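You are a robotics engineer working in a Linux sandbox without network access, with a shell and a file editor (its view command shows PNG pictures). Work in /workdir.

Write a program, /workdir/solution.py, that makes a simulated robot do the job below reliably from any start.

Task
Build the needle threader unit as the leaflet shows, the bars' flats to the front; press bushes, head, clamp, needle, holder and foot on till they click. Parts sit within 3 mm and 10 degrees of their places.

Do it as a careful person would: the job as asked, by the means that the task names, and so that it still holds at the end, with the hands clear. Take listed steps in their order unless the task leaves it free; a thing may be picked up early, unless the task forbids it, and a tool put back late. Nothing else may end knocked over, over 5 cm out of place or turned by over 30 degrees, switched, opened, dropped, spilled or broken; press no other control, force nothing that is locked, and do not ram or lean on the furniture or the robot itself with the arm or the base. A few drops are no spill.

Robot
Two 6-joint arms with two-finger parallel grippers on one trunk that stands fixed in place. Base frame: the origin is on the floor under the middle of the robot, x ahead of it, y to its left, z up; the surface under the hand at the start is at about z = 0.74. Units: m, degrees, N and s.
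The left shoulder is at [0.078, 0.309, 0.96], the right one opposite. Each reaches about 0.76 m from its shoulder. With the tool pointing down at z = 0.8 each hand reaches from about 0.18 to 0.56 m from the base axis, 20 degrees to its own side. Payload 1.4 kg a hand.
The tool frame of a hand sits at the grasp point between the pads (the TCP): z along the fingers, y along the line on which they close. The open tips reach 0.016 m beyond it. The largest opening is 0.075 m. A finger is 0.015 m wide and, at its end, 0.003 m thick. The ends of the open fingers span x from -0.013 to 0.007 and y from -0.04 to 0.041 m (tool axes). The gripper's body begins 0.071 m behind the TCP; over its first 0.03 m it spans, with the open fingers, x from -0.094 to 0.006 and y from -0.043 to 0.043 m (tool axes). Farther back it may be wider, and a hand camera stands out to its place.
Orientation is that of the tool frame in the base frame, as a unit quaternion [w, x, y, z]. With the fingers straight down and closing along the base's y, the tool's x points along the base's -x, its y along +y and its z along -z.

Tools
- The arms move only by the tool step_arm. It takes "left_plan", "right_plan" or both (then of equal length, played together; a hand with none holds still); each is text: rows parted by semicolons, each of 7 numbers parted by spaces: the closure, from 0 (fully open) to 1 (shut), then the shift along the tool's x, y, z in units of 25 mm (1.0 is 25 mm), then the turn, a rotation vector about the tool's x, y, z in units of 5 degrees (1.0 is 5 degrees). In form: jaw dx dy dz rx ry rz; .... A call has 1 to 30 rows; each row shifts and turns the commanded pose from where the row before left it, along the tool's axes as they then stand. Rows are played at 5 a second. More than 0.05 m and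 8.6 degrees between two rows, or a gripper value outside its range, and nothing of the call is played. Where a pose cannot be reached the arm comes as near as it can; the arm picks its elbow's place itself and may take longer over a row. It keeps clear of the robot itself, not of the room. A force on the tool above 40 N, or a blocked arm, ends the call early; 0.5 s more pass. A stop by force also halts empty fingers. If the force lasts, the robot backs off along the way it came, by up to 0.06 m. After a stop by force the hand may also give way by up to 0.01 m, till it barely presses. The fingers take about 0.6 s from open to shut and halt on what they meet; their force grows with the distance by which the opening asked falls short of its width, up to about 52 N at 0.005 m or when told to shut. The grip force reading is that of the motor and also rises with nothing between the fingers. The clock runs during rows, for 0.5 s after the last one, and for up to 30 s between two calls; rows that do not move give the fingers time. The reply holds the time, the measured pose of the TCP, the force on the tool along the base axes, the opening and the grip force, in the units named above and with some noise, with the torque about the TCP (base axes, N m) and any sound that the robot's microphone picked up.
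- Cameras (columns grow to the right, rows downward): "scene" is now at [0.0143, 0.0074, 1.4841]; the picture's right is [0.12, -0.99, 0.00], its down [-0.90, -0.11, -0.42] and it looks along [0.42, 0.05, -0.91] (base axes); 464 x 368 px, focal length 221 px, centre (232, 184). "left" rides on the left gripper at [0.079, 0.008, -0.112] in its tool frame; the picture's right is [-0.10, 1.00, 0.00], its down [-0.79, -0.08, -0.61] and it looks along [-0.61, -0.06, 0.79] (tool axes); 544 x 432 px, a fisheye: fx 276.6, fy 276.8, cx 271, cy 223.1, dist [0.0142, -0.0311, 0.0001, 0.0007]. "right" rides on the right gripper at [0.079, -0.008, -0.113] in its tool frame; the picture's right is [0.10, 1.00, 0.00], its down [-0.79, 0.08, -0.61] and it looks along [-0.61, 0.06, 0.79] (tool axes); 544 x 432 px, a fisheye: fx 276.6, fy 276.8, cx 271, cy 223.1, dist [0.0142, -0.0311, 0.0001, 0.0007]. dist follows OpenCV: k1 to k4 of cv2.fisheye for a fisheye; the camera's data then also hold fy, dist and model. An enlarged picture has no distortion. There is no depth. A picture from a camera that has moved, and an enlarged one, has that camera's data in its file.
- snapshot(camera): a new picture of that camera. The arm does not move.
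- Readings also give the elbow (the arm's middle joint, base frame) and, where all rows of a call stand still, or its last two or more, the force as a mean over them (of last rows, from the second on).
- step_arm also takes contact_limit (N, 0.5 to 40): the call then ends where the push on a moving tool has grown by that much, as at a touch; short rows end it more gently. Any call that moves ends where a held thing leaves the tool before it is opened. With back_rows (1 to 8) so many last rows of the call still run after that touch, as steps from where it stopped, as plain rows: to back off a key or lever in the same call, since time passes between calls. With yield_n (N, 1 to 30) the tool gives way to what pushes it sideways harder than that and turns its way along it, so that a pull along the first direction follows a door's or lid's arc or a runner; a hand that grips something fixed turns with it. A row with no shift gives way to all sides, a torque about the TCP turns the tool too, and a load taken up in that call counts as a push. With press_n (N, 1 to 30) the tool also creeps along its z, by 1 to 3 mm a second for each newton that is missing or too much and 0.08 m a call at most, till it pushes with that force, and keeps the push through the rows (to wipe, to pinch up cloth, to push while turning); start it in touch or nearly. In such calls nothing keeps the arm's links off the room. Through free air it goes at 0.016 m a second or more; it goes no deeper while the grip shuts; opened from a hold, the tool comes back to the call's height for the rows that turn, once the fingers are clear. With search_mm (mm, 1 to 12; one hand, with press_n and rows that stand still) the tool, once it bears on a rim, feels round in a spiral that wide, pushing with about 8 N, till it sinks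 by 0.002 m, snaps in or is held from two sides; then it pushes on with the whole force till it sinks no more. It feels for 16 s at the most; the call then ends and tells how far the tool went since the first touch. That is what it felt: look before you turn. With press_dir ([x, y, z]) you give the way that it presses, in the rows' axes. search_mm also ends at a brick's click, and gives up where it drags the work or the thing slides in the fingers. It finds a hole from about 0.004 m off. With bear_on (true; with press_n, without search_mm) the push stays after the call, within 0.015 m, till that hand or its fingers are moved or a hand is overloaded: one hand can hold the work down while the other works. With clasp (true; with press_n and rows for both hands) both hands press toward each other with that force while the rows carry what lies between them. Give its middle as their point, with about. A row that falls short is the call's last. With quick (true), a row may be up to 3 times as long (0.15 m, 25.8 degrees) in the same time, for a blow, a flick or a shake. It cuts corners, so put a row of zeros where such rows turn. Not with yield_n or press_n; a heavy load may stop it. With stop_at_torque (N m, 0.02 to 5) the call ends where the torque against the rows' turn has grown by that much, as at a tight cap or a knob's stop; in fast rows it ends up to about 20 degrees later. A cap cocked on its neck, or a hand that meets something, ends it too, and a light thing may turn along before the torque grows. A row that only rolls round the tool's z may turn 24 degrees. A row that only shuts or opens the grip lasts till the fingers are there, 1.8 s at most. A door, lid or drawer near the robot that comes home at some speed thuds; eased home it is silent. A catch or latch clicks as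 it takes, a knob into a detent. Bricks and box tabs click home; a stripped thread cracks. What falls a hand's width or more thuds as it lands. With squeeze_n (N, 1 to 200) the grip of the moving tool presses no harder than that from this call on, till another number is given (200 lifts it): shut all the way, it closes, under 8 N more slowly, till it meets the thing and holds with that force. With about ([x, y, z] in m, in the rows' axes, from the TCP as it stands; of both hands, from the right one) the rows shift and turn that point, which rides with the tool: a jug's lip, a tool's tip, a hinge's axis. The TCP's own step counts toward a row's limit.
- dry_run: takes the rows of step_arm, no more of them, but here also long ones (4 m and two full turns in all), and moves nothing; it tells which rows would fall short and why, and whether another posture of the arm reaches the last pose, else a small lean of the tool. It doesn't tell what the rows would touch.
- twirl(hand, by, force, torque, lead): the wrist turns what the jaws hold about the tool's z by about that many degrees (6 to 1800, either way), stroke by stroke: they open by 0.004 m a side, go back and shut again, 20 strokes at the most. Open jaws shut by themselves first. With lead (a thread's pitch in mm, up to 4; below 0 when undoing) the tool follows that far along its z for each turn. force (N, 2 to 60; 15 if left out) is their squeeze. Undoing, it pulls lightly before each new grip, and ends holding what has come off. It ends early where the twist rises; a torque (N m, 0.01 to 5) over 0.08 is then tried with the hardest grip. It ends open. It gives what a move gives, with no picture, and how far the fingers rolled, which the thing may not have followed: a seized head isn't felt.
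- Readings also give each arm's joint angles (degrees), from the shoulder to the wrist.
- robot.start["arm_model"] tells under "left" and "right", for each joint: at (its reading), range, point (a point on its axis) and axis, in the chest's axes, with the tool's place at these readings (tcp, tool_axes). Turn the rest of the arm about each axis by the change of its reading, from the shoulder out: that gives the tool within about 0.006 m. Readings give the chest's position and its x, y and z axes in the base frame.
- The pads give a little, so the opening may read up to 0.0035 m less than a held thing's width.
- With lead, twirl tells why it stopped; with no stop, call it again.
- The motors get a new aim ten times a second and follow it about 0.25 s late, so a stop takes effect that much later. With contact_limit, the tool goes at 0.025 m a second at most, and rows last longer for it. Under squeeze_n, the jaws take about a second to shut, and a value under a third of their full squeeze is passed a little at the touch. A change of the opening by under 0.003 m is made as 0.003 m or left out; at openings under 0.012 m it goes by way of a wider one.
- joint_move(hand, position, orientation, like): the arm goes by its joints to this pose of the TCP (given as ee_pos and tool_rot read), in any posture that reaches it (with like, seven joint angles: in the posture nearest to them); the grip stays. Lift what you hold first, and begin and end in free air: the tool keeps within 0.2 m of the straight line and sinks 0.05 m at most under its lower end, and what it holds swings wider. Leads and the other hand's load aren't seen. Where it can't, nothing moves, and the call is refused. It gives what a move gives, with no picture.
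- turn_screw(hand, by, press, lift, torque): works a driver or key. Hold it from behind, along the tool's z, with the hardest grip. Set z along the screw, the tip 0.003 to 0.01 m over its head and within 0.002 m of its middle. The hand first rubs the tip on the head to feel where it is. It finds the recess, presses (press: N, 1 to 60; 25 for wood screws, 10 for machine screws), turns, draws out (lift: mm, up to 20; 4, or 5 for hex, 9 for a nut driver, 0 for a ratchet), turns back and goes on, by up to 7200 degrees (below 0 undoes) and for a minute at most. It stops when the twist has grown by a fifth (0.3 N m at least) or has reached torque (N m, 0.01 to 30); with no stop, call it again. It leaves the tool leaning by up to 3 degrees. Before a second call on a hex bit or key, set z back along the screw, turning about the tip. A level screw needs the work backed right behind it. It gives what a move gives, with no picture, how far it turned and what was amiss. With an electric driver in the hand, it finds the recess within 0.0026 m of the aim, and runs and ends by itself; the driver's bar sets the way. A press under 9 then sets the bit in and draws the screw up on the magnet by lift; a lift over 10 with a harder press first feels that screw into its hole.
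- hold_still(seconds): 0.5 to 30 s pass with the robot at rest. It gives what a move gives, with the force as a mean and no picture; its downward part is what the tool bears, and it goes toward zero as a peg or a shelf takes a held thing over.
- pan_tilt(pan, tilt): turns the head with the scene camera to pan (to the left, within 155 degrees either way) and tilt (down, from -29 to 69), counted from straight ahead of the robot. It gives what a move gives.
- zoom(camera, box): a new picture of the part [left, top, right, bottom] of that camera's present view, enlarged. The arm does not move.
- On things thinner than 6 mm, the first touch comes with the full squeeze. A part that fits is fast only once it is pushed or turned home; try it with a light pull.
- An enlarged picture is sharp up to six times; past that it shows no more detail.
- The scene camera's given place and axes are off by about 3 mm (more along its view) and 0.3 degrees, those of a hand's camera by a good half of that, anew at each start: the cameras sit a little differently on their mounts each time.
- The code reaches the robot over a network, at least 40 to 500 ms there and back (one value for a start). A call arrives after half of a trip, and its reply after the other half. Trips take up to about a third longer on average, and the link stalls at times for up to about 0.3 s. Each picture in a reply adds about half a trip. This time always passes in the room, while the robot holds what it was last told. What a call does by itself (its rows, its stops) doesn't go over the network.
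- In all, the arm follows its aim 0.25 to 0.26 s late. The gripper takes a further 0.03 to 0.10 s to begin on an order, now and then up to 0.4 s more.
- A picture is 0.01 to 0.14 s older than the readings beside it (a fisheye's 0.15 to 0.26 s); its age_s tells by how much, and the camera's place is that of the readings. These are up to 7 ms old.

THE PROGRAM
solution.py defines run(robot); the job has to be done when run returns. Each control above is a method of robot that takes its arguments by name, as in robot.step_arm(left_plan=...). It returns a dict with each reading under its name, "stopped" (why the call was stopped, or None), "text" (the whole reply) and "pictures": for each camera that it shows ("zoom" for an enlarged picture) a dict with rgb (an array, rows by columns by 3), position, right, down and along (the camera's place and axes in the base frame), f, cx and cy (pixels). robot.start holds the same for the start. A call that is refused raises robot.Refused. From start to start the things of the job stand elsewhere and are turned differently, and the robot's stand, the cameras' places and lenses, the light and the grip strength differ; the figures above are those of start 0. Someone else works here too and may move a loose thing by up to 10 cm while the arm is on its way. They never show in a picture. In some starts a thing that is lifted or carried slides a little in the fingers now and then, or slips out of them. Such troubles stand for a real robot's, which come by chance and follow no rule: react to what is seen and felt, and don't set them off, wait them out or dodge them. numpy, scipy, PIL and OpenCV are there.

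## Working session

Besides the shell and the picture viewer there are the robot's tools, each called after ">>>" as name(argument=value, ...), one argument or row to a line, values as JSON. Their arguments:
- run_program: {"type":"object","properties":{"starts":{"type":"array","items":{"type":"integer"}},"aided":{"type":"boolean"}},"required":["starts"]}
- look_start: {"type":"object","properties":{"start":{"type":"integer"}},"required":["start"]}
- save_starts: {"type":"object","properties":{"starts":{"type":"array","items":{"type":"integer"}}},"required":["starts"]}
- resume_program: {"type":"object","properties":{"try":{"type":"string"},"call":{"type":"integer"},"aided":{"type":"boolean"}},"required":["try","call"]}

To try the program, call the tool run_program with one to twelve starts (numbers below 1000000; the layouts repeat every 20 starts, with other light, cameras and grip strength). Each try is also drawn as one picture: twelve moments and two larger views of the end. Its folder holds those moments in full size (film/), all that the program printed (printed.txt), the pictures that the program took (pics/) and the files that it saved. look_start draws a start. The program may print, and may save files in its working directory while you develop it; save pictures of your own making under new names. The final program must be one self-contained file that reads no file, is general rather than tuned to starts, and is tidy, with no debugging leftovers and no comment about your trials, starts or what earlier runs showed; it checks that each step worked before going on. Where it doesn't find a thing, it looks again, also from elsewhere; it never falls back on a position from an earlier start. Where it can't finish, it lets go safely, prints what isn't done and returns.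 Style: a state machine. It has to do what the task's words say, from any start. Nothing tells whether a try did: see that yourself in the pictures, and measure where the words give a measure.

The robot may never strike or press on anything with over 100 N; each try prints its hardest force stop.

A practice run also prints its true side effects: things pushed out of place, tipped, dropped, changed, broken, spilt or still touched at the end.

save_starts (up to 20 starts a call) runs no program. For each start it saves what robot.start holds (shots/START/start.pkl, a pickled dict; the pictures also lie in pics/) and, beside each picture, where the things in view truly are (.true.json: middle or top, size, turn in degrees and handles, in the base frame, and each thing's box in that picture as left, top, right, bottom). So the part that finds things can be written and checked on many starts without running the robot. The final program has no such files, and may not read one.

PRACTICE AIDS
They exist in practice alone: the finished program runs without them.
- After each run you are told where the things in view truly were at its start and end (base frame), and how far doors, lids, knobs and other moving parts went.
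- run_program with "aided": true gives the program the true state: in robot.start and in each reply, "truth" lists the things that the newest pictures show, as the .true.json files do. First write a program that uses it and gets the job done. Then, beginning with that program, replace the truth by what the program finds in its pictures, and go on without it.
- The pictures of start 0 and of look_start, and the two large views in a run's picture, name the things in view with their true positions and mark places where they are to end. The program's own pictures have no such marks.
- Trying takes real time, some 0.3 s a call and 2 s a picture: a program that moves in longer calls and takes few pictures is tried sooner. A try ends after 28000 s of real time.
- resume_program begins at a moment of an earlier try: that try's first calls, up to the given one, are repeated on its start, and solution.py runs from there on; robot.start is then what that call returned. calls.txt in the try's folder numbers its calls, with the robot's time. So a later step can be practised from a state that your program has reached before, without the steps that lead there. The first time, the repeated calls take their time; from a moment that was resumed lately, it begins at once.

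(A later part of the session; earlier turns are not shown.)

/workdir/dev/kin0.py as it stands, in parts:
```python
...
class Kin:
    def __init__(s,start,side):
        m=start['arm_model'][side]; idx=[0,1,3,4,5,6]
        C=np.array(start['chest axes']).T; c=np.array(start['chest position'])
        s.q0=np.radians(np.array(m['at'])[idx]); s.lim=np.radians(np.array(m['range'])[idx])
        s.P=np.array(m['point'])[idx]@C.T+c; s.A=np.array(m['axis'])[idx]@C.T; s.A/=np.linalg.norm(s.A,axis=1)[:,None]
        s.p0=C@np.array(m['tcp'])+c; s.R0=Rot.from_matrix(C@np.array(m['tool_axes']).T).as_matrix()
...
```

View /tmp/a.png

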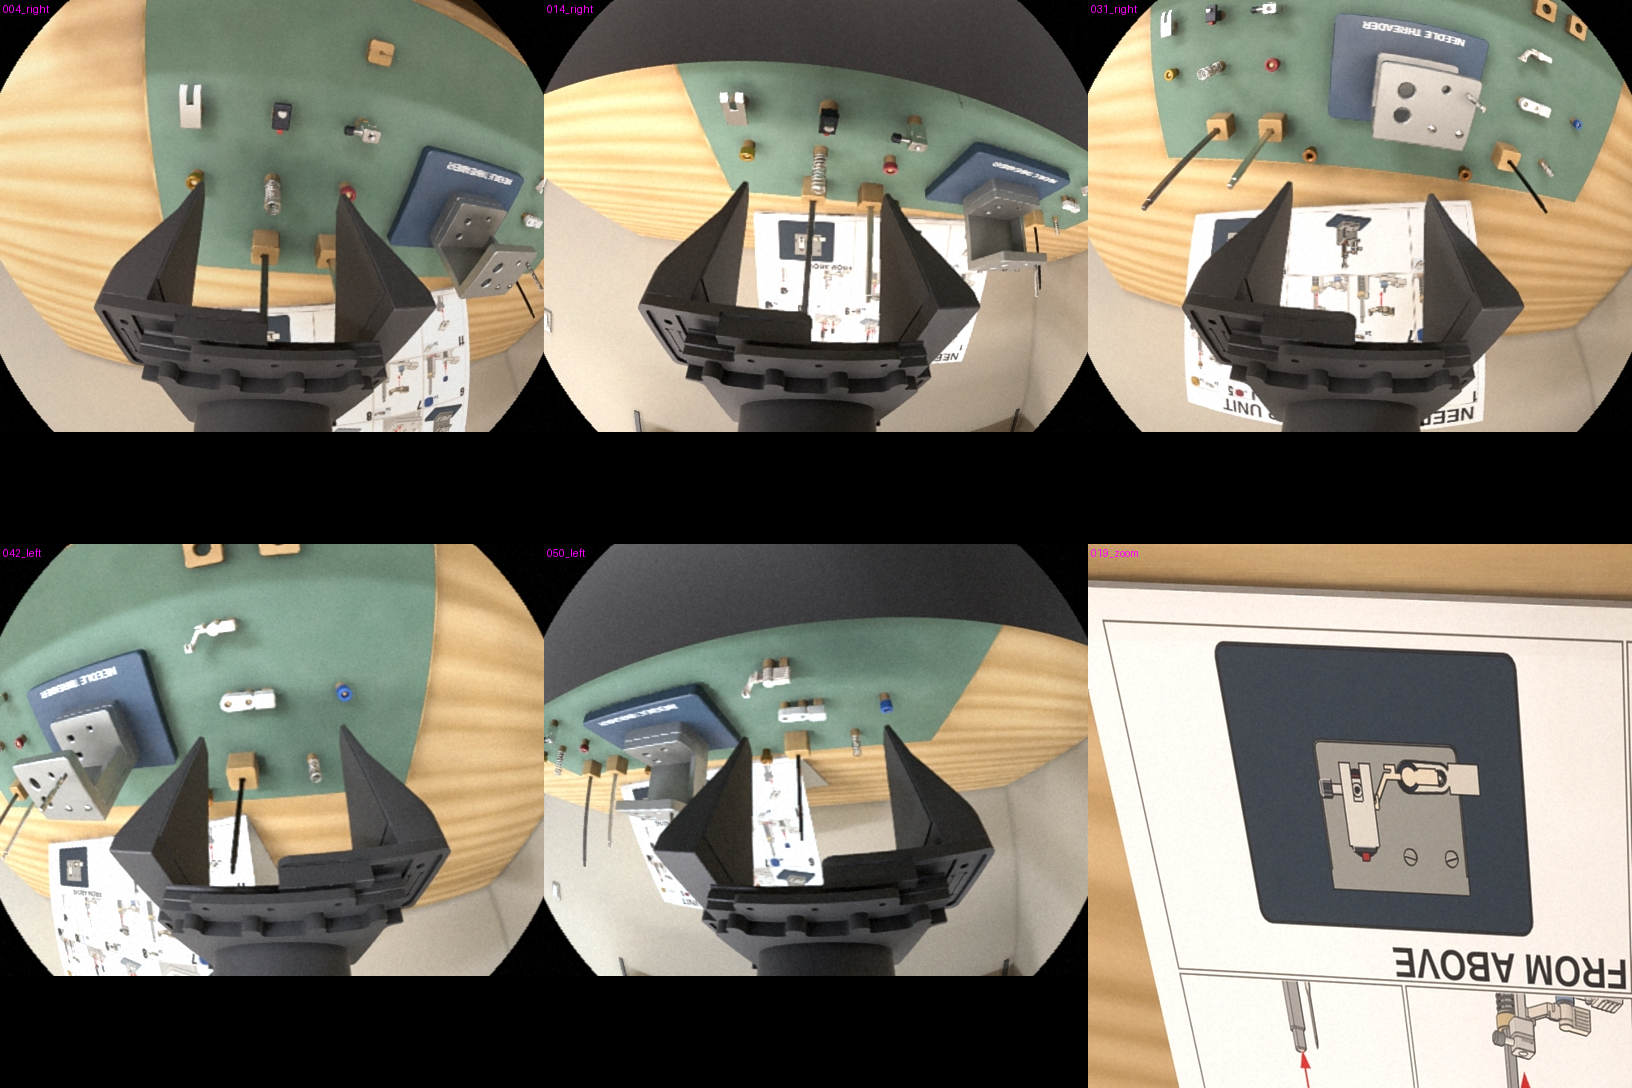

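```bash
mkdir -p /workdir/src; cd /workdir/src; cat > s1_geometry.py <<'EOF'
import numpy as np
import cv2
from scipy.spatial.transform import Rotation

DEG = np.pi / 180
UP = np.array([0.0, 0.0, 1.0])


# ---------------------------------------------------------------- poses (mm, radians)

def pose(place=(0, 0, 0), axes=None):
    result = np.eye(4)
    result[:3, 3] = place
    if axes is not None:
        result[:3, :3] = axes
    return result


def turn(vector):
    return cv2.Rodrigues(np.array(vector, float))[0]


def inverse(T):
    return pose(-T[:3, :3].T @ T[:3, 3], T[:3, :3].T)


def carry(T, points):
    return np.asarray(points, float) @ T[:3, :3].T + T[:3, 3]


def stepped(T, step):
    """T shifted by step[:3] and turned by step[3:], both in its own axes."""
    return T @ pose(step[:3], turn(step[3:]))


def step_between(A, B):
    D = inverse(A) @ B
    return np.r_[D[:3, 3], Rotation.from_matrix(D[:3, :3]).as_rotvec()]


def raised(T, height):
    return pose(UP * height) @ T


def unit(v):
    return v / np.maximum(np.linalg.norm(v, axis=-1, keepdims=True), 1e-9)


def spread(shift, degrees):
    """Covariance of a pose from the standard deviations of its shift and its turn."""
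    return np.diag(np.r_[np.ones(3) * shift, np.ones(3) * degrees * DEG] ** 2)
EOF
cat > s2_shapes.py <<'EOF'


# ---------------------------------------------------------------- shapes

class Solid:
    """A convex body lofted through rings of points: its bounding planes and its edges.

    An edge is a row of two ends, the normals of its two faces, how far it lies under the
    surface, and a wire radius. A hollow one is the mouth of a hole and hides nothing.
    """

    def __init__(self, rings, hollow=False):
        rings = np.array(rings, float)
        after = np.roll(rings, -1, axis=1)
        sides = unit(np.cross(after[1:] - rings[:-1], rings[1:] - after[:-1]))
        self.centre = rings.mean((0, 1))
        if np.sum(sides * (rings[:-1] - self.centre)) * (-1 if hollow else 1) < 0:
            sides = -sides
        axis = rings[-1].mean(0) - rings[0].mean(0)
        caps = [unit(np.cross(r - r.mean(0), a - r.mean(0)).sum(0)) for r, a in zip(rings[[0, -1]], after[[0, -1]])]
        caps = [np.tile(c * np.sign(c @ axis) * s, (rings.shape[1], 1)) for c, s in zip(caps, (-1, 1))]
        faces = np.concatenate([[caps[0]], sides, [caps[1]]])
        sunk = (rings[-1, 0, 2] - rings[..., 2:]) * hollow
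        edges = np.concatenate([rings, after, faces[:-1], faces[1:], sunk, 0 * sunk], axis=2)
        if hollow:
            self.edges, self.planes = edges[1:].reshape(-1, 14), None
        else:
            upright = np.concatenate([rings[:-1], rings[1:], np.roll(sides, 1, axis=1), sides, sunk[1:], sunk[1:]], axis=2)
            self.edges = np.concatenate([edges, upright]).reshape(-1, 14)
            normals = np.concatenate([sides.reshape(-1, 3), caps[0][:1], caps[1][:1]])
            self.planes = np.c_[normals, (rings.reshape(-1, 3) @ normals.T).max(0)]
        self.points = rings.reshape(-1, 3)


class Wire:
    """A round wire along a path; only its outline shows."""

    def __init__(self, path, thickness):
        count = len(path) - 1
        self.points, self.planes = path, None
        self.edges = np.concatenate([np.c_[path[:-1], path[1:], np.zeros((count, 7)), np.full(count, side * thickness / 2)]
                                     for side in (-1, 1)])


def circle(x, y, diameter, sides=24, flat=None):
    """A polygon; with flat, its front is cut off at that distance from the middle."""
    angles = np.arange(sides) * 2 * np.pi / sides
    if flat is not None:
        angles = np.linspace(-1, 1, sides) * np.arccos(-2 * flat / diameter)
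    return np.c_[x + diameter / 2 * np.cos(angles), y + diameter / 2 * np.sin(angles)]


def oblong(x0, x1, y0, y1, radius):
    corners = (x1 - radius, y1 - radius), (x0 + radius, y1 - radius), (x0 + radius, y0 + radius), (x1 - radius, y0 + radius)
    count = 5 if radius > 1.2 else 2
    return np.concatenate([np.array(c) + radius * np.c_[np.cos(a), np.sin(a)] for k, c in enumerate(corners)
                           for a in [(k + np.linspace(0, 1, count)) * np.pi / 2]])


def ring_at(outline, z, inset=0.0):
    along = unit(np.roll(outline, -1, axis=0) - outline)
    inward = np.c_[-along[:, 1], along[:, 0]]
    before = np.roll(inward, 1, axis=0)
    outline = outline + inset * (inward + before) / (1 + np.sum(inward * before, axis=1, keepdims=True))
    return np.c_[outline, np.full(len(outline), z)]


def prism(outline, z0, z1, under=0.0, over=0.0):
    """An upright prism with bevels of those widths under and over it."""
    foot = [ring_at(outline, z0, under), ring_at(outline, z0 + under)] if under else [ring_at(outline, z0)]
    head = [ring_at(outline, z1 - over), ring_at(outline, z1, over)] if over else [ring_at(outline, z1)]
    return Solid(foot + head)


def rod(x, y, diameter, z0, z1, under=0.0, over=0.0, sides=24, flat=None):
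    return prism(circle(x, y, diameter, sides, flat), z0, z1, under, over)


def box(x0, x1, y0, y1, z0, z1, radius=0.1, under=0.0, over=0.0):
    return prism(oblong(x0, x1, y0, y1, radius), z0, z1, under, over)


def hole(x, y, diameter, z, bevel, sides=24, flat=None):
    outline = circle(x, y, diameter, sides, flat)
    return Solid([ring_at(outline, z - bevel - 1), ring_at(outline, z - bevel), ring_at(outline, z, -bevel)], hollow=True)


def pin(x, z, diameter, y0, y1):
    """A rod that lies along y."""
    outline = circle(x, z, diameter)
    return Solid([ring_at(outline, y)[:, [0, 2, 1]] for y in (y0, y1)])


def coil(diameter, thickness, z0, z1, turns, phase):
    t = np.linspace(0, 1, 24 * round(abs(turns)))
    angles = 2 * np.pi * (turns * t + phase)
    return Wire(np.c_[diameter / 2 * np.cos(angles), diameter / 2 * np.sin(angles), z0 + (z1 - z0) * t], thickness)


class Shape:
    """Solids that move as one, with their edges cut into short pieces."""

    def __init__(self, *solids):
        self.solids = solids
        self.blocking = [s for s in solids if s.planes is not None]
        self.points = np.concatenate([s.points for s in solids])
        edges = np.concatenate([s.edges for s in solids])
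        counts = np.ceil(np.linalg.norm(edges[:, 3:6] - edges[:, :3], axis=1) / 5).astype(int)
        self.source = np.repeat(np.arange(len(edges)), counts)
        self.share = 1 / counts[self.source]
        self.begin = (np.arange(len(self.source)) - np.repeat(np.cumsum(counts) - counts, counts)) * self.share
        self.edges = edges[self.source]
        span = self.edges[:, 3:6] - self.edges[:, :3]
        self.edges[:, :3] += span * self.begin[:, None]
        self.edges[:, 3:6] = span * self.share[:, None]
        self.crease = np.sum(self.edges[:, 6:9] * self.edges[:, 9:12], axis=1) < np.cos(35 * DEG)
        self.low = np.array([s.points.min(0) for s in self.blocking]).reshape(-1, 3)
        self.high = np.array([s.points.max(0) for s in self.blocking]).reshape(-1, 3)

    def hides(self, points, eye):
        """Which of the points this shape hides from the eye (all in its own axes)."""
        hidden = np.zeros(len(points), bool)
        rays = eye - points
        slopes = 1 / np.where(np.abs(rays) < 1e-9, 1e-9, rays)
        a, b = (self.low[:, None] - points) * slopes, (self.high[:, None] - points) * slopes
        near = np.maximum(np.minimum(a, b).max(2), 0) < np.minimum(np.maximum(a, b).min(2), 1)
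        for solid, which in zip(self.blocking, near):
            which = np.flatnonzero(which & ~hidden)
            if len(which):
                rate = rays[which] @ solid.planes[:, :3].T
                reach = (solid.planes[:, 3] - 0.06 - points[which] @ solid.planes[:, :3].T) / np.where(rate == 0, 1e-9, rate)
                hidden[which] = np.where(rate < 0, reach, 0).max(1) < np.where(rate >= 0, reach, 1).min(1)
        return hidden


class Body:
    """Something with a pose in its parent's axes: a part, a hand, a finger, a camera."""

    def __init__(self, name, local, parent=None, shape=None, weight=1.0):
        self.name, self.local, self.parent, self.shape, self.weight = name, local, parent, shape, weight
        self.cov = None

    def world(self):
        return self.local if self.parent is None else self.parent.world() @ self.local

    def rides_on(self, other):
        return self is other or (self.parent is not None and self.parent.rides_on(other))

    def attach(self, parent, cov):
        self.local, self.parent, self.cov = inverse(parent.world()) @ self.world(), parent, cov
EOF
cat > s4_vision.py <<'EOF'


# ---------------------------------------------------------------- pictures and edge fitting

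def camera_pose(picture):
    axes = np.column_stack([picture['right'], picture['down'], picture['along']])
    return pose(np.array(picture['position']) * 1000, Rotation.from_matrix(axes).as_matrix())


class View:
    """One picture, tied to the body of the camera that took it."""

    BINS = 12

    def __init__(self, picture, camera, offset=None):
        self.camera, self.offset = camera, np.eye(4) if offset is None else offset
        self.rgb = np.asarray(picture['rgb'])
        self.image = np.sqrt(self.rgb.astype(np.float32) + 12) * 22
        self.size = np.array(self.rgb.shape[1::-1])
        self.focal = np.array([picture['f'], picture.get('fy', picture['f'])])
        self.centre = np.array([picture['cx'], picture['cy']])
        self.dist = picture.get('dist')
        self.spacing = 3.0 if self.focal[0] < 400 else 6.0
        self.maps = {}

    def world(self):
        return self.camera.world() @ self.offset

    def project(self, points):
        local = carry(inverse(self.world()), points)
        if self.dist is None:
            return self.centre + self.focal * local[..., :2] / np.maximum(local[..., 2:], 1e-3)
        off_axis = np.linalg.norm(local[..., :2], axis=-1, keepdims=True) + 1e-9
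        angle = np.minimum(np.arctan2(off_axis, local[..., 2:]), 1.35)
        bent = angle * np.polyval(np.r_[self.dist[::-1], 1], angle ** 2)
        return self.centre + self.focal * local[..., :2] * bent / off_axis

    def rays(self, pixels):
        plane = (np.asarray(pixels, float) - self.centre) / self.focal
        if self.dist is not None:
            plane = cv2.fisheye.undistortPoints(plane.reshape(-1, 1, 2), np.eye(3), np.array(self.dist)).reshape(plane.shape)
        return unit(np.concatenate([plane, np.ones_like(plane[..., :1])], axis=-1)) @ self.world()[:3, :3].T

    def on_level(self, pixels, height):
        eye, rays = self.world()[:3, 3], self.rays(pixels)
        return eye + rays * (height - eye[2]) / np.minimum(rays[..., 2:], -1e-3)

    def contains(self, pixels, margin=4):
        inside = np.all((pixels > margin) & (pixels < self.size - margin), axis=-1)
        if self.dist is not None:
            inside &= np.linalg.norm((pixels - self.centre) / self.focal, axis=-1) < 1.0
        return inside

    def outline(self, body):
        """Evenly spaced points on those edges of the body that face the camera."""
        shape, T = body.shape, body.world()
        eye = carry(inverse(T), self.world()[:3, 3])
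        start, span = shape.edges[:, :3], shape.edges[:, 3:6]
        sight = eye - start
        first, second = (np.einsum('ij,ij->i', sight, shape.edges[:, k:k + 3]) > 0 for k in (6, 9))
        which = np.flatnonzero((first != second) | (first & shape.crease) | (shape.edges[:, 13] != 0))
        ends = self.project(carry(T, np.stack([start[which], start[which] + span[which]])))
        lengths = np.linalg.norm(ends[1] - ends[0], axis=1) * self.contains(ends, -30).all(0)
        total = np.cumsum(lengths)
        marks = np.arange(self.spacing / 2, lengths.sum(), self.spacing)
        index = np.searchsorted(total, marks)
        fraction, which = 1 - (total[index] - marks) / lengths[index], which[index]
        points = start[which] + span[which] * fraction[:, None]
        points += unit(np.cross(span[which], sight[which])) * shape.edges[which, 13:]
        rim = first[which] != second[which]
        return dict(points=carry(T, points), along=unit(span[which]) @ T[:3, :3].T, sunk=shape.edges[which, 12],
                    weight=body.weight * np.where(rim, 1.0, 0.6), piece=which, fraction=fraction)

    def samples(self, bodies, obstacles):
        """The visible edge points of the bodies; 'owner' tells whose each is."""
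        parts = [self.outline(body) for body in bodies]
        found = {key: np.concatenate([p[key] for p in parts]) for key in parts[0]}
        found['owner'] = np.repeat(np.arange(len(bodies)), [len(p['sunk']) for p in parts])
        keep = self.contains(self.project(found['points']))
        origins = found['points'] + found['sunk'][:, None] * UP
        for other in obstacles:
            back = inverse(other.world())
            keep[keep] = ~other.shape.hides(carry(back, origins[keep]), carry(back, self.world()[:3, 3]))
        return {key: value[keep] for key, value in found.items()}

    def linearise(self, points, along, riders, free):
        """Pixels of the points, their edge normals, and how the pixels follow steps of the free bodies."""
        pixels = self.project(points)
        rate = np.stack([self.project(points + 0.01 * e) - pixels for e in np.eye(3)], axis=2) / 0.01
        tangent = unit(np.einsum('nij,nj->ni', rate, along))
        columns = []
        for body, rides in zip(free, riders):
            T = body.world()
            sign = rides.astype(float) - self.camera.rides_on(body)
            spin = np.cross((points - T[:3, 3])[:, None], rate)
            columns.append(np.concatenate([rate @ T[:3, :3], spin @ T[:3, :3]], axis=2) * sign[:, None, None])
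        return pixels, np.c_[-tangent[:, 1], tangent[:, 0]], np.concatenate(columns or [rate[..., :0]], axis=2)

    def edges_across(self, pixels, normals, reach):
        """Offsets and strengths (0 to 1) of the picture's edges along the normals through the pixels."""
        offsets = np.arange(-reach - 2, reach + 3, dtype=np.float32)
        tangents = np.c_[normals[:, 1], -normals[:, 0]]
        lines = []
        for side in np.array([-0.4, 0, 0.4]) * self.spacing:
            grid = ((pixels + side * tangents - 0.5)[:, None] + normals[:, None] * offsets[:, None]).astype(np.float32)
            lines.append(cv2.remap(self.image, grid, None, cv2.INTER_CUBIC, borderMode=cv2.BORDER_REPLICATE))
        mean = sum(lines) / 3
        across = np.linalg.norm(mean[:, 2:] - mean[:, :-2], axis=2) / 2
        lengthwise = np.linalg.norm(lines[2] - lines[0], axis=2)[:, 2:-2] / (0.8 * self.spacing)
        before, middle, after = across[:, :-2], across[:, 1:-1], across[:, 2:]
        peak = (middle > before) & (middle >= after)
        shift = 0.5 * (before - after) / np.minimum(before - 2 * middle + after, -1e-6)
        clear = np.maximum(middle - 1.5 * lengthwise, 0) ** 2
        return offsets[2:-2] + np.clip(shift, -0.5, 0.5), peak * clear / (clear + 60)

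    def closeness(self, width):
        """For each direction, a map of how near an edge of that direction is, less what chance gives."""
        if 'edges' not in self.maps:
            dx, dy = (cv2.Scharr(self.image, cv2.CV_32F, *order) / 32 for order in ((1, 0), (0, 1)))
            strongest = np.argmax(dx * dx + dy * dy, axis=2)[..., None]
            dx, dy = (np.take_along_axis(d, strongest, 2)[..., 0] for d in (dx, dy))
            found = cv2.Canny((dx * 16).astype(np.int16), (dy * 16).astype(np.int16), 60, 100, L2gradient=True) > 0
            angle = np.arctan2(dy, dx) / np.pi * self.BINS
            self.maps['edges'] = [cv2.distanceTransform((~(found & (np.abs((angle - k + self.BINS / 2) % self.BINS - self.BINS / 2) < 1)))
                                                        .astype(np.uint8), cv2.DIST_L2, 3) for k in range(self.BINS)]
        if width not in self.maps:
            near = [np.maximum(1 - d / (2 * width), 0) for d in self.maps['edges']]
            window = (int(10 * width) | 1,) * 2
            self.maps[width] = np.stack([n - 0.7 * cv2.blur(n, window) for n in near])
        return self.maps[width]


class Fit:
    """Moves the free bodies, within their covariances, till the model's edges lie on the pictures' edges."""

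    def __init__(self, views, bodies, obstacles, free):
        self.views, self.bodies, self.obstacles, self.free = views, bodies, obstacles, free
        self.priors = [body.local for body in free]
        self.resample()

    def resample(self):
        self.sets = []
        for view in self.views:
            found = view.samples(self.bodies, self.obstacles)
            frames = np.array([inverse(body.world()) for body in self.bodies])[found['owner']]
            found['points'] = np.einsum('nij,nj->ni', frames[:, :3, :3], found['points']) + frames[:, :3, 3]
            found['along'] = np.einsum('nij,nj->ni', frames[:, :3, :3], found['along'])
            found['weight'] /= np.sqrt(1 + np.bincount(found['owner'])[found['owner']] / 60)
            if len(found['owner']):
                self.sets.append((view, found))

    def linearise(self, view, found):
        frames = np.array([body.world() for body in self.bodies])[found['owner']]
        points = np.einsum('nij,nj->ni', frames[:, :3, :3], found['points']) + frames[:, :3, 3]
        along = np.einsum('nij,nj->ni', frames[:, :3, :3], found['along'])
        riders = [np.array([body.rides_on(f) for body in self.bodies])[found['owner']] for f in self.free]
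        return view.linearise(points, along, riders, self.free)

    def prior(self):
        """The free bodies' offsets from their priors, and the inverse of their joint covariance."""
        information = np.zeros((6 * len(self.free),) * 2)
        for k, body in enumerate(self.free):
            information[6 * k:6 * k + 6, 6 * k:6 * k + 6] = np.linalg.inv(body.cov)
        return np.concatenate([step_between(p, body.local) for p, body in zip(self.priors, self.free)]), information

    def move(self, step):
        for k, body in enumerate(self.free):
            body.local = stepped(body.local, step[6 * k:6 * k + 6])

    def search(self, widths, count=1500):
        """A coarse-to-fine random search of the whole prior, for poses that are many pixels off."""
        random = np.random.default_rng(0)
        offset, information = self.prior()
        terms, stiffness = [], 0
        for view, found in self.sets:
            pixels, normals, rates = self.linearise(view, found)
            pick = random.permutation(len(pixels))[:400]
            bins = np.round(np.arctan2(normals[pick, 1], normals[pick, 0]) / np.pi * View.BINS).astype(int) % View.BINS
            terms.append((view, pixels[pick].astype(np.float32), rates[pick].astype(np.float32), bins, found['weight'][pick]))
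            across = np.einsum('ni,nij->nj', normals, rates)
            stiffness = stiffness + across.T @ across / len(across) / len(self.sets)
        if not terms:
            return
        steps = random.multivariate_normal(-offset, np.linalg.inv(information), 2 * count)
        for width in np.repeat(widths, 2):
            score = -0.25 * np.einsum('ni,ij,nj->n', steps + offset, information, steps + offset)
            for view, pixels, rates, bins, weight in terms:
                u, v = (np.clip(pixels[:, k] + steps.astype(np.float32) @ rates[:, k].T, 0, view.size[k] - 1).astype(int) for k in (0, 1))
                score += view.closeness(width)[bins, v, u] @ weight * 100 / (weight.sum() + 30)
            best = steps[np.argsort(-score)[:count // 25]]
            jitter = np.linalg.inv(4 * information + 8 * stiffness / width ** 2)
            steps = np.r_[best, np.repeat(best, 24, axis=0) + random.multivariate_normal(0 * offset, jitter, 24 * len(best))]
        self.move(steps[0])
        self.resample()

    def refine(self, widths):
        """Gauss-Newton with soft matches that narrow from width to width."""
        for width in widths:
            offset, information = self.prior()
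            terms = []
            for view, found in self.sets:
                pixels, normals, rates = self.linearise(view, found)
                terms.append((np.einsum('ni,nij->nj', normals, rates), found['weight'],
                              *view.edges_across(pixels, normals, int(3 * width + 1))))
            step, total = 0 * offset, information
            for _ in range(4):
                total, pull = information.copy(), -information @ offset
                for rates, weight, places, strengths in terms:
                    match = strengths * np.exp(-0.5 * ((places - (rates @ step)[:, None]) / width) ** 2)
                    match *= (weight / (match.sum(1) + 0.15) / max(width, 1.0) ** 2)[:, None]
                    total += (rates.T * match.sum(1)) @ rates
                    pull += rates.T @ (match * places).sum(1)
                step = np.linalg.solve(total, pull)
            self.move(step)
        self.cov = np.linalg.inv(total)

    def support(self, bodies):
        """The share of those bodies' visible edges that the pictures show, beyond chance, and their number."""
        hits, chance, count = 0.0, 0.0, 0
        for view, found in self.sets:
            mine = np.array([body in bodies for body in self.bodies])[found['owner']]
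            if mine.any():
                pixels, normals, _ = self.linearise(view, found)
                places, strengths = view.edges_across(pixels[mine], normals[mine], 12)
                hits += np.minimum((strengths * (np.abs(places) < 1.25)).sum(1), 1).sum()
                chance += strengths.sum() / 10
                count += mine.sum()
        return (hits - chance) / max(count - chance, 1), count
EOF
cd /workdir; python3 - <<'EOF'
import json,glob
import numpy as np
for k in range(20):
    T=json.load(open(glob.glob(f'shots/{k}/pics/*scene*.true.json')[0]))['things']
    f=[t for t in T if t['name']=='head frame']; 
    print(k,[t['centre'] for t in f],[t['centre'] for t in T if 'bush' in t['name']],[ (t['name'],t['centre'],t['yaw'],t['size']) for t in T if 'leaf' in t['name']])
EOF
```

```text
0 [[0.35, 0.005, 0.818]] [[0.452, -0.088, 0.761], [0.453, 0.095, 0.761]] []
1 [[0.4, 0.105, 0.818]] [[0.474, 0.376, 0.761], [0.496, 0.277, 0.761]] []
2 [[0.45, 0.055, 0.818]] [[0.574, 0.284, 0.761], [0.379, 0.267, 0.761]] []
3 [[0.35, -0.045, 0.818]] [[0.418, 0.056, 0.761], [0.458, 0.168, 0.761]] []
4 [[0.5, 0.105, 0.818]] [[0.55, 0.357, 0.761], [0.403, 0.009, 0.761]] []
5 [[0.4, 0.005, 0.818]] [[0.231, 0.145, 0.761], [0.523, 0.094, 0.761]] []
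6 [[0.4, 0.105, 0.818]] [[0.37, -0.024, 0.761], [0.534, 0.333, 0.747]] []
7 [[0.45, 0.005, 0.818]] [[0.306, 0.222, 0.761], [0.289, 0.058, 0.761]] []
8 [] [[0.394, 0.079, 0.761]] []
9 [[0.35, -0.045, 0.818]] [[0.237, -0.256, 0.761], [0.267, 0.009, 0.761]] []
10 [[0.45, 0.105, 0.818]] [[0.313, 0.177, 0.761], [0.295, 0.333, 0.761]] []
11 [] [[0.386, 0.278, 0.761], [0.231, 0.145, 0.761]] []
12 [[0.45, 0.005, 0.818]] [[0.546, 0.232, 0.761], [0.292, 0.009, 0.761]] []
13 [] [[0.507, 0.235, 0.748], [0.409, 0.003, 0.761]] []
14 [[0.4, 0.155, 0.818]] [[0.312, 0.349, 0.761], [0.305, 0.387, 0.761]] []
15 [[0.35, 0.005, 0.818]] [[0.486, -0.071, 0.748], [0.367, -0.095, 0.761]] []
16 [[0.4, -0.045, 0.818]] [[0.498, 0.019, 0.761], [0.291, -0.102, 0.761]] []
17 [[0.35, -0.045, 0.818]] [[0.399, 0.119, 0.761], [0.21, -0.044, 0.761]] []
18 [] [[0.58, 0.019, 0.761], [0.328, 0.066, 0.761]] []
19 [[0.5, 0.155, 0.818]] [[0.617, 0.342, 0.761], [0.347, 0.312, 0.761]] []
```

```bash
cd /workdir/src; cat > s3_model.py <<'EOF'


# ---------------------------------------------------------------- the kit (mm; x to the rear, y to the left, z up)

def pedestal(x, y, diameter):
    return rod(x, y, diameter, 0, 8)


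def block(x, y, half, height):
    return box(x - half, x + half, y - half, y + half, 0, height, 2, 0, 0.6)


def make_shapes():
    return dict(
        mat=Shape(box(-170, 110, -290, 260, -3, 0)),
        frame=Shape(box(-55, 55, -75, 75, 0, 8, 6, 0, 1)),
        stands=Shape(pedestal(0, -135, 10), pedestal(0, -200, 12), pedestal(0, -265, 10), pedestal(70, 200, 9), pedestal(0, 225, 9),
                     pedestal(-60, -135, 11), pedestal(-60, -200, 12), pedestal(-60, -265, 12), pedestal(-60, 135, 9),
                     block(70, 135, 10, 20), block(70, -135, 11, 20), block(70, -200, 11, 20)),
        shaft=Shape(rod(0, 0, 5, 0, 118)),
        needle_bar=Shape(rod(0, 0, 7, 0, 130)),
        presser_bar=Shape(rod(0, 0, 7, 0, 164)),
        oil_ring=Shape(rod(0, 0, 14, 0, 7)),
        presser_collar=Shape(rod(0, 0, 14, 0, 8)),
        stop_collar=Shape(rod(0, 0, 11, 0, 8)),
        lever=Shape(box(-6.5, 6.5, -6, 36, 0, 8, 3)),
        holder=Shape(box(-9, 9, -6, 6, 0, 12, 1)),
        foot=Shape(box(-20, 12, -8, 8, 6, 8)),
    )


HOMES = dict(shaft=(70, 135, 0), needle_bar=(70, -135, 0), presser_bar=(70, -200, 0), oil_ring=(0, -135, 8), presser_collar=(0, -265, 8),
             stop_collar=(0, 225, 8), lever=(0, 135, 8), holder=(-60, -200, 8), foot=(-60, -265, 8))
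EOF
cat > /workdir/dev/ld.py <<'EOF'
import glob,pickle,json,time,sys
from PIL import Image, ImageDraw
SRC=''.join(open(f).read() for f in sorted(glob.glob('/workdir/src/s[0-9]*.py')))
open('/tmp/sol_cat.py','w').write(SRC)
exec(compile(SRC,'/tmp/sol_cat.py','exec'))
np.set_printoptions(precision=2,suppress=True,linewidth=200)
def overlay(view,bodies,obst=None,scale=1,dot=0,col=None,gain=1):
    im=cv2.resize(np.clip(view.rgb*float(gain),0,255).astype(np.uint8),None,fx=scale,fy=scale,interpolation=cv2.INTER_CUBIC)
    s=view.samples(bodies,bodies if obst is None else obst)
    if len(s['owner']):
        u=view.project(s['points'])
        pl,st=view.edges_across(*view.linearise(s['points'],s['along'],[],[])[:2],4)
        hit=(st*(np.abs(pl)<1.25)).sum(1)>0.3
        for p,h in zip(u*scale-0.5,hit):
            c=col or ((0,255,0) if h else (255,0,0))
            if dot: cv2.circle(im,(int(p[0]*16),int(p[1]*16)),int(dot*16),c,-1,cv2.LINE_AA,4)
            else: im[int(round(p[1])),int(round(p[0]))]=c
    return im
def tile(ims,cols,path,labels=None):
    H=max(i.shape[0] for i in ims);W=max(i.shape[1] for i in ims)
    M=np.zeros((H*((len(ims)+cols-1)//cols),W*cols,3),np.uint8)
    for k,i in enumerate(ims):
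        y,x=(k//cols)*H,(k%cols)*W; M[y:y+i.shape[0],x:x+i.shape[1]]=i
        cv2.putText(M,str(labels[k] if labels else k),(x+3,y+14),0,0.5,(255,0,255),1,cv2.LINE_AA)
    Image.fromarray(M).save(path)
def kit_bodies(place,shapes=None):
    S=shapes or make_shapes(); kit=Body('kit',pose(place))
    return kit,[Body(n,pose(HOMES.get(n,(0,0,0))),kit,s) for n,s in S.items() if n in HOMES or n in('mat','frame','stands')]
EOF
cd /workdir; cat > /tmp/t1.py <<'EOF'
import sys; sys.path.insert(0,'/workdir/dev')
from ld import *
L=pickle.load(open('runs/007_start0/log.pkl','rb'))
kit,B=kit_bodies((350,5,753)); ims=[]
for k,(kind,c,t) in enumerate(L):
    if kind!='snap': continue
    t0=time.time()
    C=camera_pose(c); tool=Body('h',C@pose((0,0,130))); cam=Body('c',pose((0,0,-130)),tool); tool.cov=spread(6,3)
    v=View(c,cam); F=Fit([v],B,B,[tool]); t1=time.time(); F.search([12,6,3]); t2=time.time(); F.refine([3,2,1.5,1,1]); t3=time.time()
    d=step_between(F.priors[0],tool.local); print(k,d[:3],d[3:]/DEG,F.support(B),t1-t0,t2-t1,t3-t2)
    ims.append(overlay(v,B,scale=1.5,dot=0.8))
tile(ims[:4],2,'/tmp/a.png')
EOF
python3 /tmp/t1.py
```

```text
0 [-0.83  1.62  4.59] [ 0.2  -0.55 -1.06] (np.float64(0.3087754108239365), np.int64(1146)) 0.016147851943969727 0.32094907760620117 0.024937868118286133
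7 [0.44 3.01 0.02] [-1.09 -0.94 -1.15] (np.float64(0.32641027759895996), np.int64(993)) 0.009666919708251953 0.19966721534729004 0.022483348846435547
18 [ 1.85 -9.7  11.34] [-1.45 -0.32 -0.72] (np.float64(0.3409377255933473), np.int64(1103)) 0.01032567024230957 0.17747735977172852 0.022330522537231445
22 [1.63 1.81 3.69] [ 2.52 -0.09  0.13] (np.float64(0.37846503696643324), np.int64(975)) 0.009205818176269531 0.1834278106689453 0.02189469337463379
28 [ 2.64 -2.98  0.45] [-0.16 -0.39  0.31] (np.float64(0.32283173472125093), np.int64(899)) 0.009797811508178711 0.18198156356811523 0.02073836326599121
```

View /tmp/a.png

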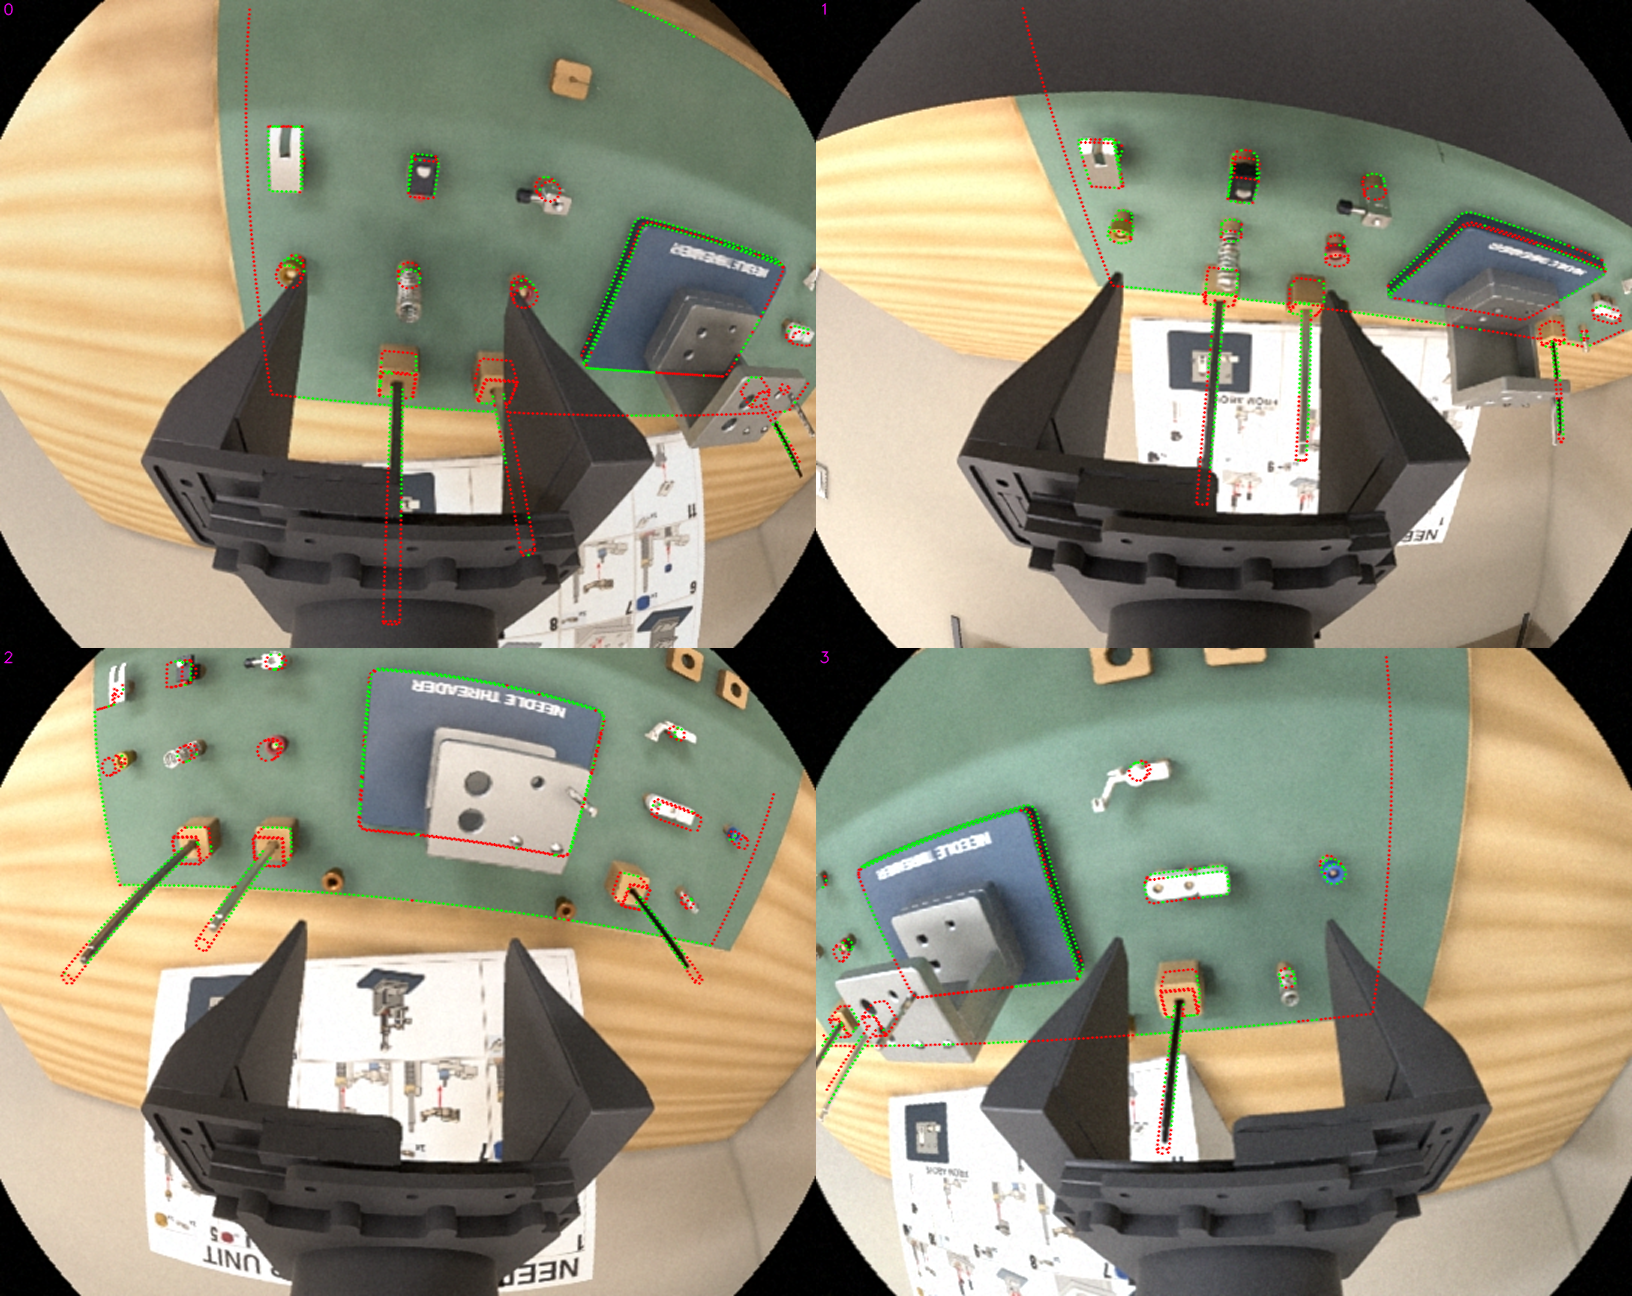

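```bash
cd /workdir; cat runs/007_start0/printed.txt | cut -c1-220; cat > /tmp/t2.py <<'EOF'
import sys; sys.path.insert(0,'/workdir/dev')
from ld import *
L=pickle.load(open('runs/007_start0/log.pkl','rb'))
kit,B=kit_bodies((350,5,753))
for k in (7,28):
    c=L[k][1]
    C=camera_pose(c); tool=Body('h',C@pose((0,0,130))); cam=Body('c',pose((0,0,-130)),tool); tool.cov=spread(6,3)
    v=View(c,cam); F=Fit([v],B,B,[tool]);  F.search([12,6,3]); F.refine([3,2,1.5,1,1])
    print(C[:3,3],v.world()[:3,3])
    for u in (150,272,400):
        col=c['rgb'][:,u].astype(int); r=np.argmax(col[:,1]>100); print(u,r,v.on_level(np.array([[u,r]]),753))
for k in range(0,20,3):
    s=pickle.load(open(f'shots/{k}/start.pkl','rb')); c=s['pictures']['scene']; v=View(c,Body('c',camera_pose(c)))
    out=[]
    for u in (200,280):
        col=c['rgb'][:300,u].astype(int); r=np.flatnonzero(col[:,1]-col[:,2]>12).max()+1; out.append(v.on_level(np.array([[u,r]]),850)[0])
    print(k,v.world()[:3,3],out,s['chest position'])
EOF
python3 /tmp/t2.py; ls runs/007_start0/film
```

```text
 3.6 None cmd [ 0.31 -0.2   0.84] got [0.3117, -0.1989, 0.8482] [0.0, 0.001, 1.0, 0.008] F [1.0, -0.6, 1.3] gap 0.075 0.2 [18.4, 15.9, 0.0, 117.6, 46.2, 89.1, 18.5]
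 7.9 None cmd [ 0.27 -0.2   0.84] got [0.2679, -0.2005, 0.8393] [0.284, -0.009, 0.959, 0.001] F [2.1, 0.4, -1.3] gap 0.075 0.0 [32.8, -17.5, 0.0, 156.2, 12.5, 106.8, 27.4]
 16.2 None cmd [0.41  0.    0.925] got [0.3923, -0.0366, 0.936] [0.01, 0.0, 1.0, -0.003] F [0.8, -0.2, 1.1] gap 0.075 0.1 [35.3, 44.7, 0.0, 52.3, 82.3, 90.9, 35.2]
 28.1 None cmd [0.34 0.17 0.84] got [0.3429, 0.1727, 0.848] [0.007, 0.004, 1.0, 0.002] F [0.1, 0.7, 1.0] gap 0.075 0.0 [21.6, 23.0, 0.0, 107.6, 48.7, 90.4, 21.1]
 32.2 None cmd [0.27 0.17 0.84] got [0.2679, 0.1696, 0.8376] [0.286, 0.01, 0.958, -0.001] F [2.5, -1.5, 0.0] gap 0.075 0.1 [40.3, -11.8, 0.0, 152.5, 12.4, 110.5, 34.1]
[ 140.7 -209.9  889.5] [ 140.68 -207.31  889.83]
150 63 [[ 254.91 -287.57  753.  ]]
272 67 [[ 255.15 -208.11  753.  ]]
400 90 [[ 252.92 -123.74  753.  ]]
[140.7 178.9 887.4] [140.44 182.67 884.31]
150 100 [[255.42  98.17 753.  ]]
272 79 [[257.62 178.54 753.  ]]
400 75 [[258.19 261.24 753.  ]]
0 [  14.3    7.4 1484.1] [array([164.04, 119.58, 850.  ]), array([ 163.41, -112.24,  850.  ])] [0.0001, 0.0, 0.9601]
3 [  16.9  -12.6 1487.1] [array([171.75,  48.2 , 850.  ]), array([ 171.84, -185.74,  850.  ])] [-0.0002, 0.0, 0.9601]
6 [  21.6    4.3 1490.7] [array([ 73.03, 108.34, 850.  ]), array([ 161.94, -147.75,  850.  ])] [-0.0, 0.0, 0.96]
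9 [  15.5  -17.1 1486.9] [array([ 55.02,  56.12, 850.  ]), array([   0.71, -139.27,  850.  ])] [-0.0, 0.0, 0.9599]
12 [  23.7  -23.2 1497.3] [array([194.02,  22.79, 850.  ]), array([ 192.65, -246.  ,  850.  ])] [0.0, -0.0, 0.9598]
15 [  21.7    5.7 1490.9] [array([165.44, 123.37, 850.  ]), array([ 165.4 , -137.37,  850.  ])] [-0.0, -0.0, 0.96]
18 [  25.8    4.6 1495.4] [array([237.05, 106.51, 850.  ]), array([ 237.36, -112.63,  850.  ])] [-0.0001, -0.0001, 0.9599]
00_0s.png
01_5s.png
02_5s.png
03_10s.png
04_16s.png
05_16s.png
06_23s.png
07_23s.png
08_29s.png
09_34s.png
10_34s.png
11_35s.png
```

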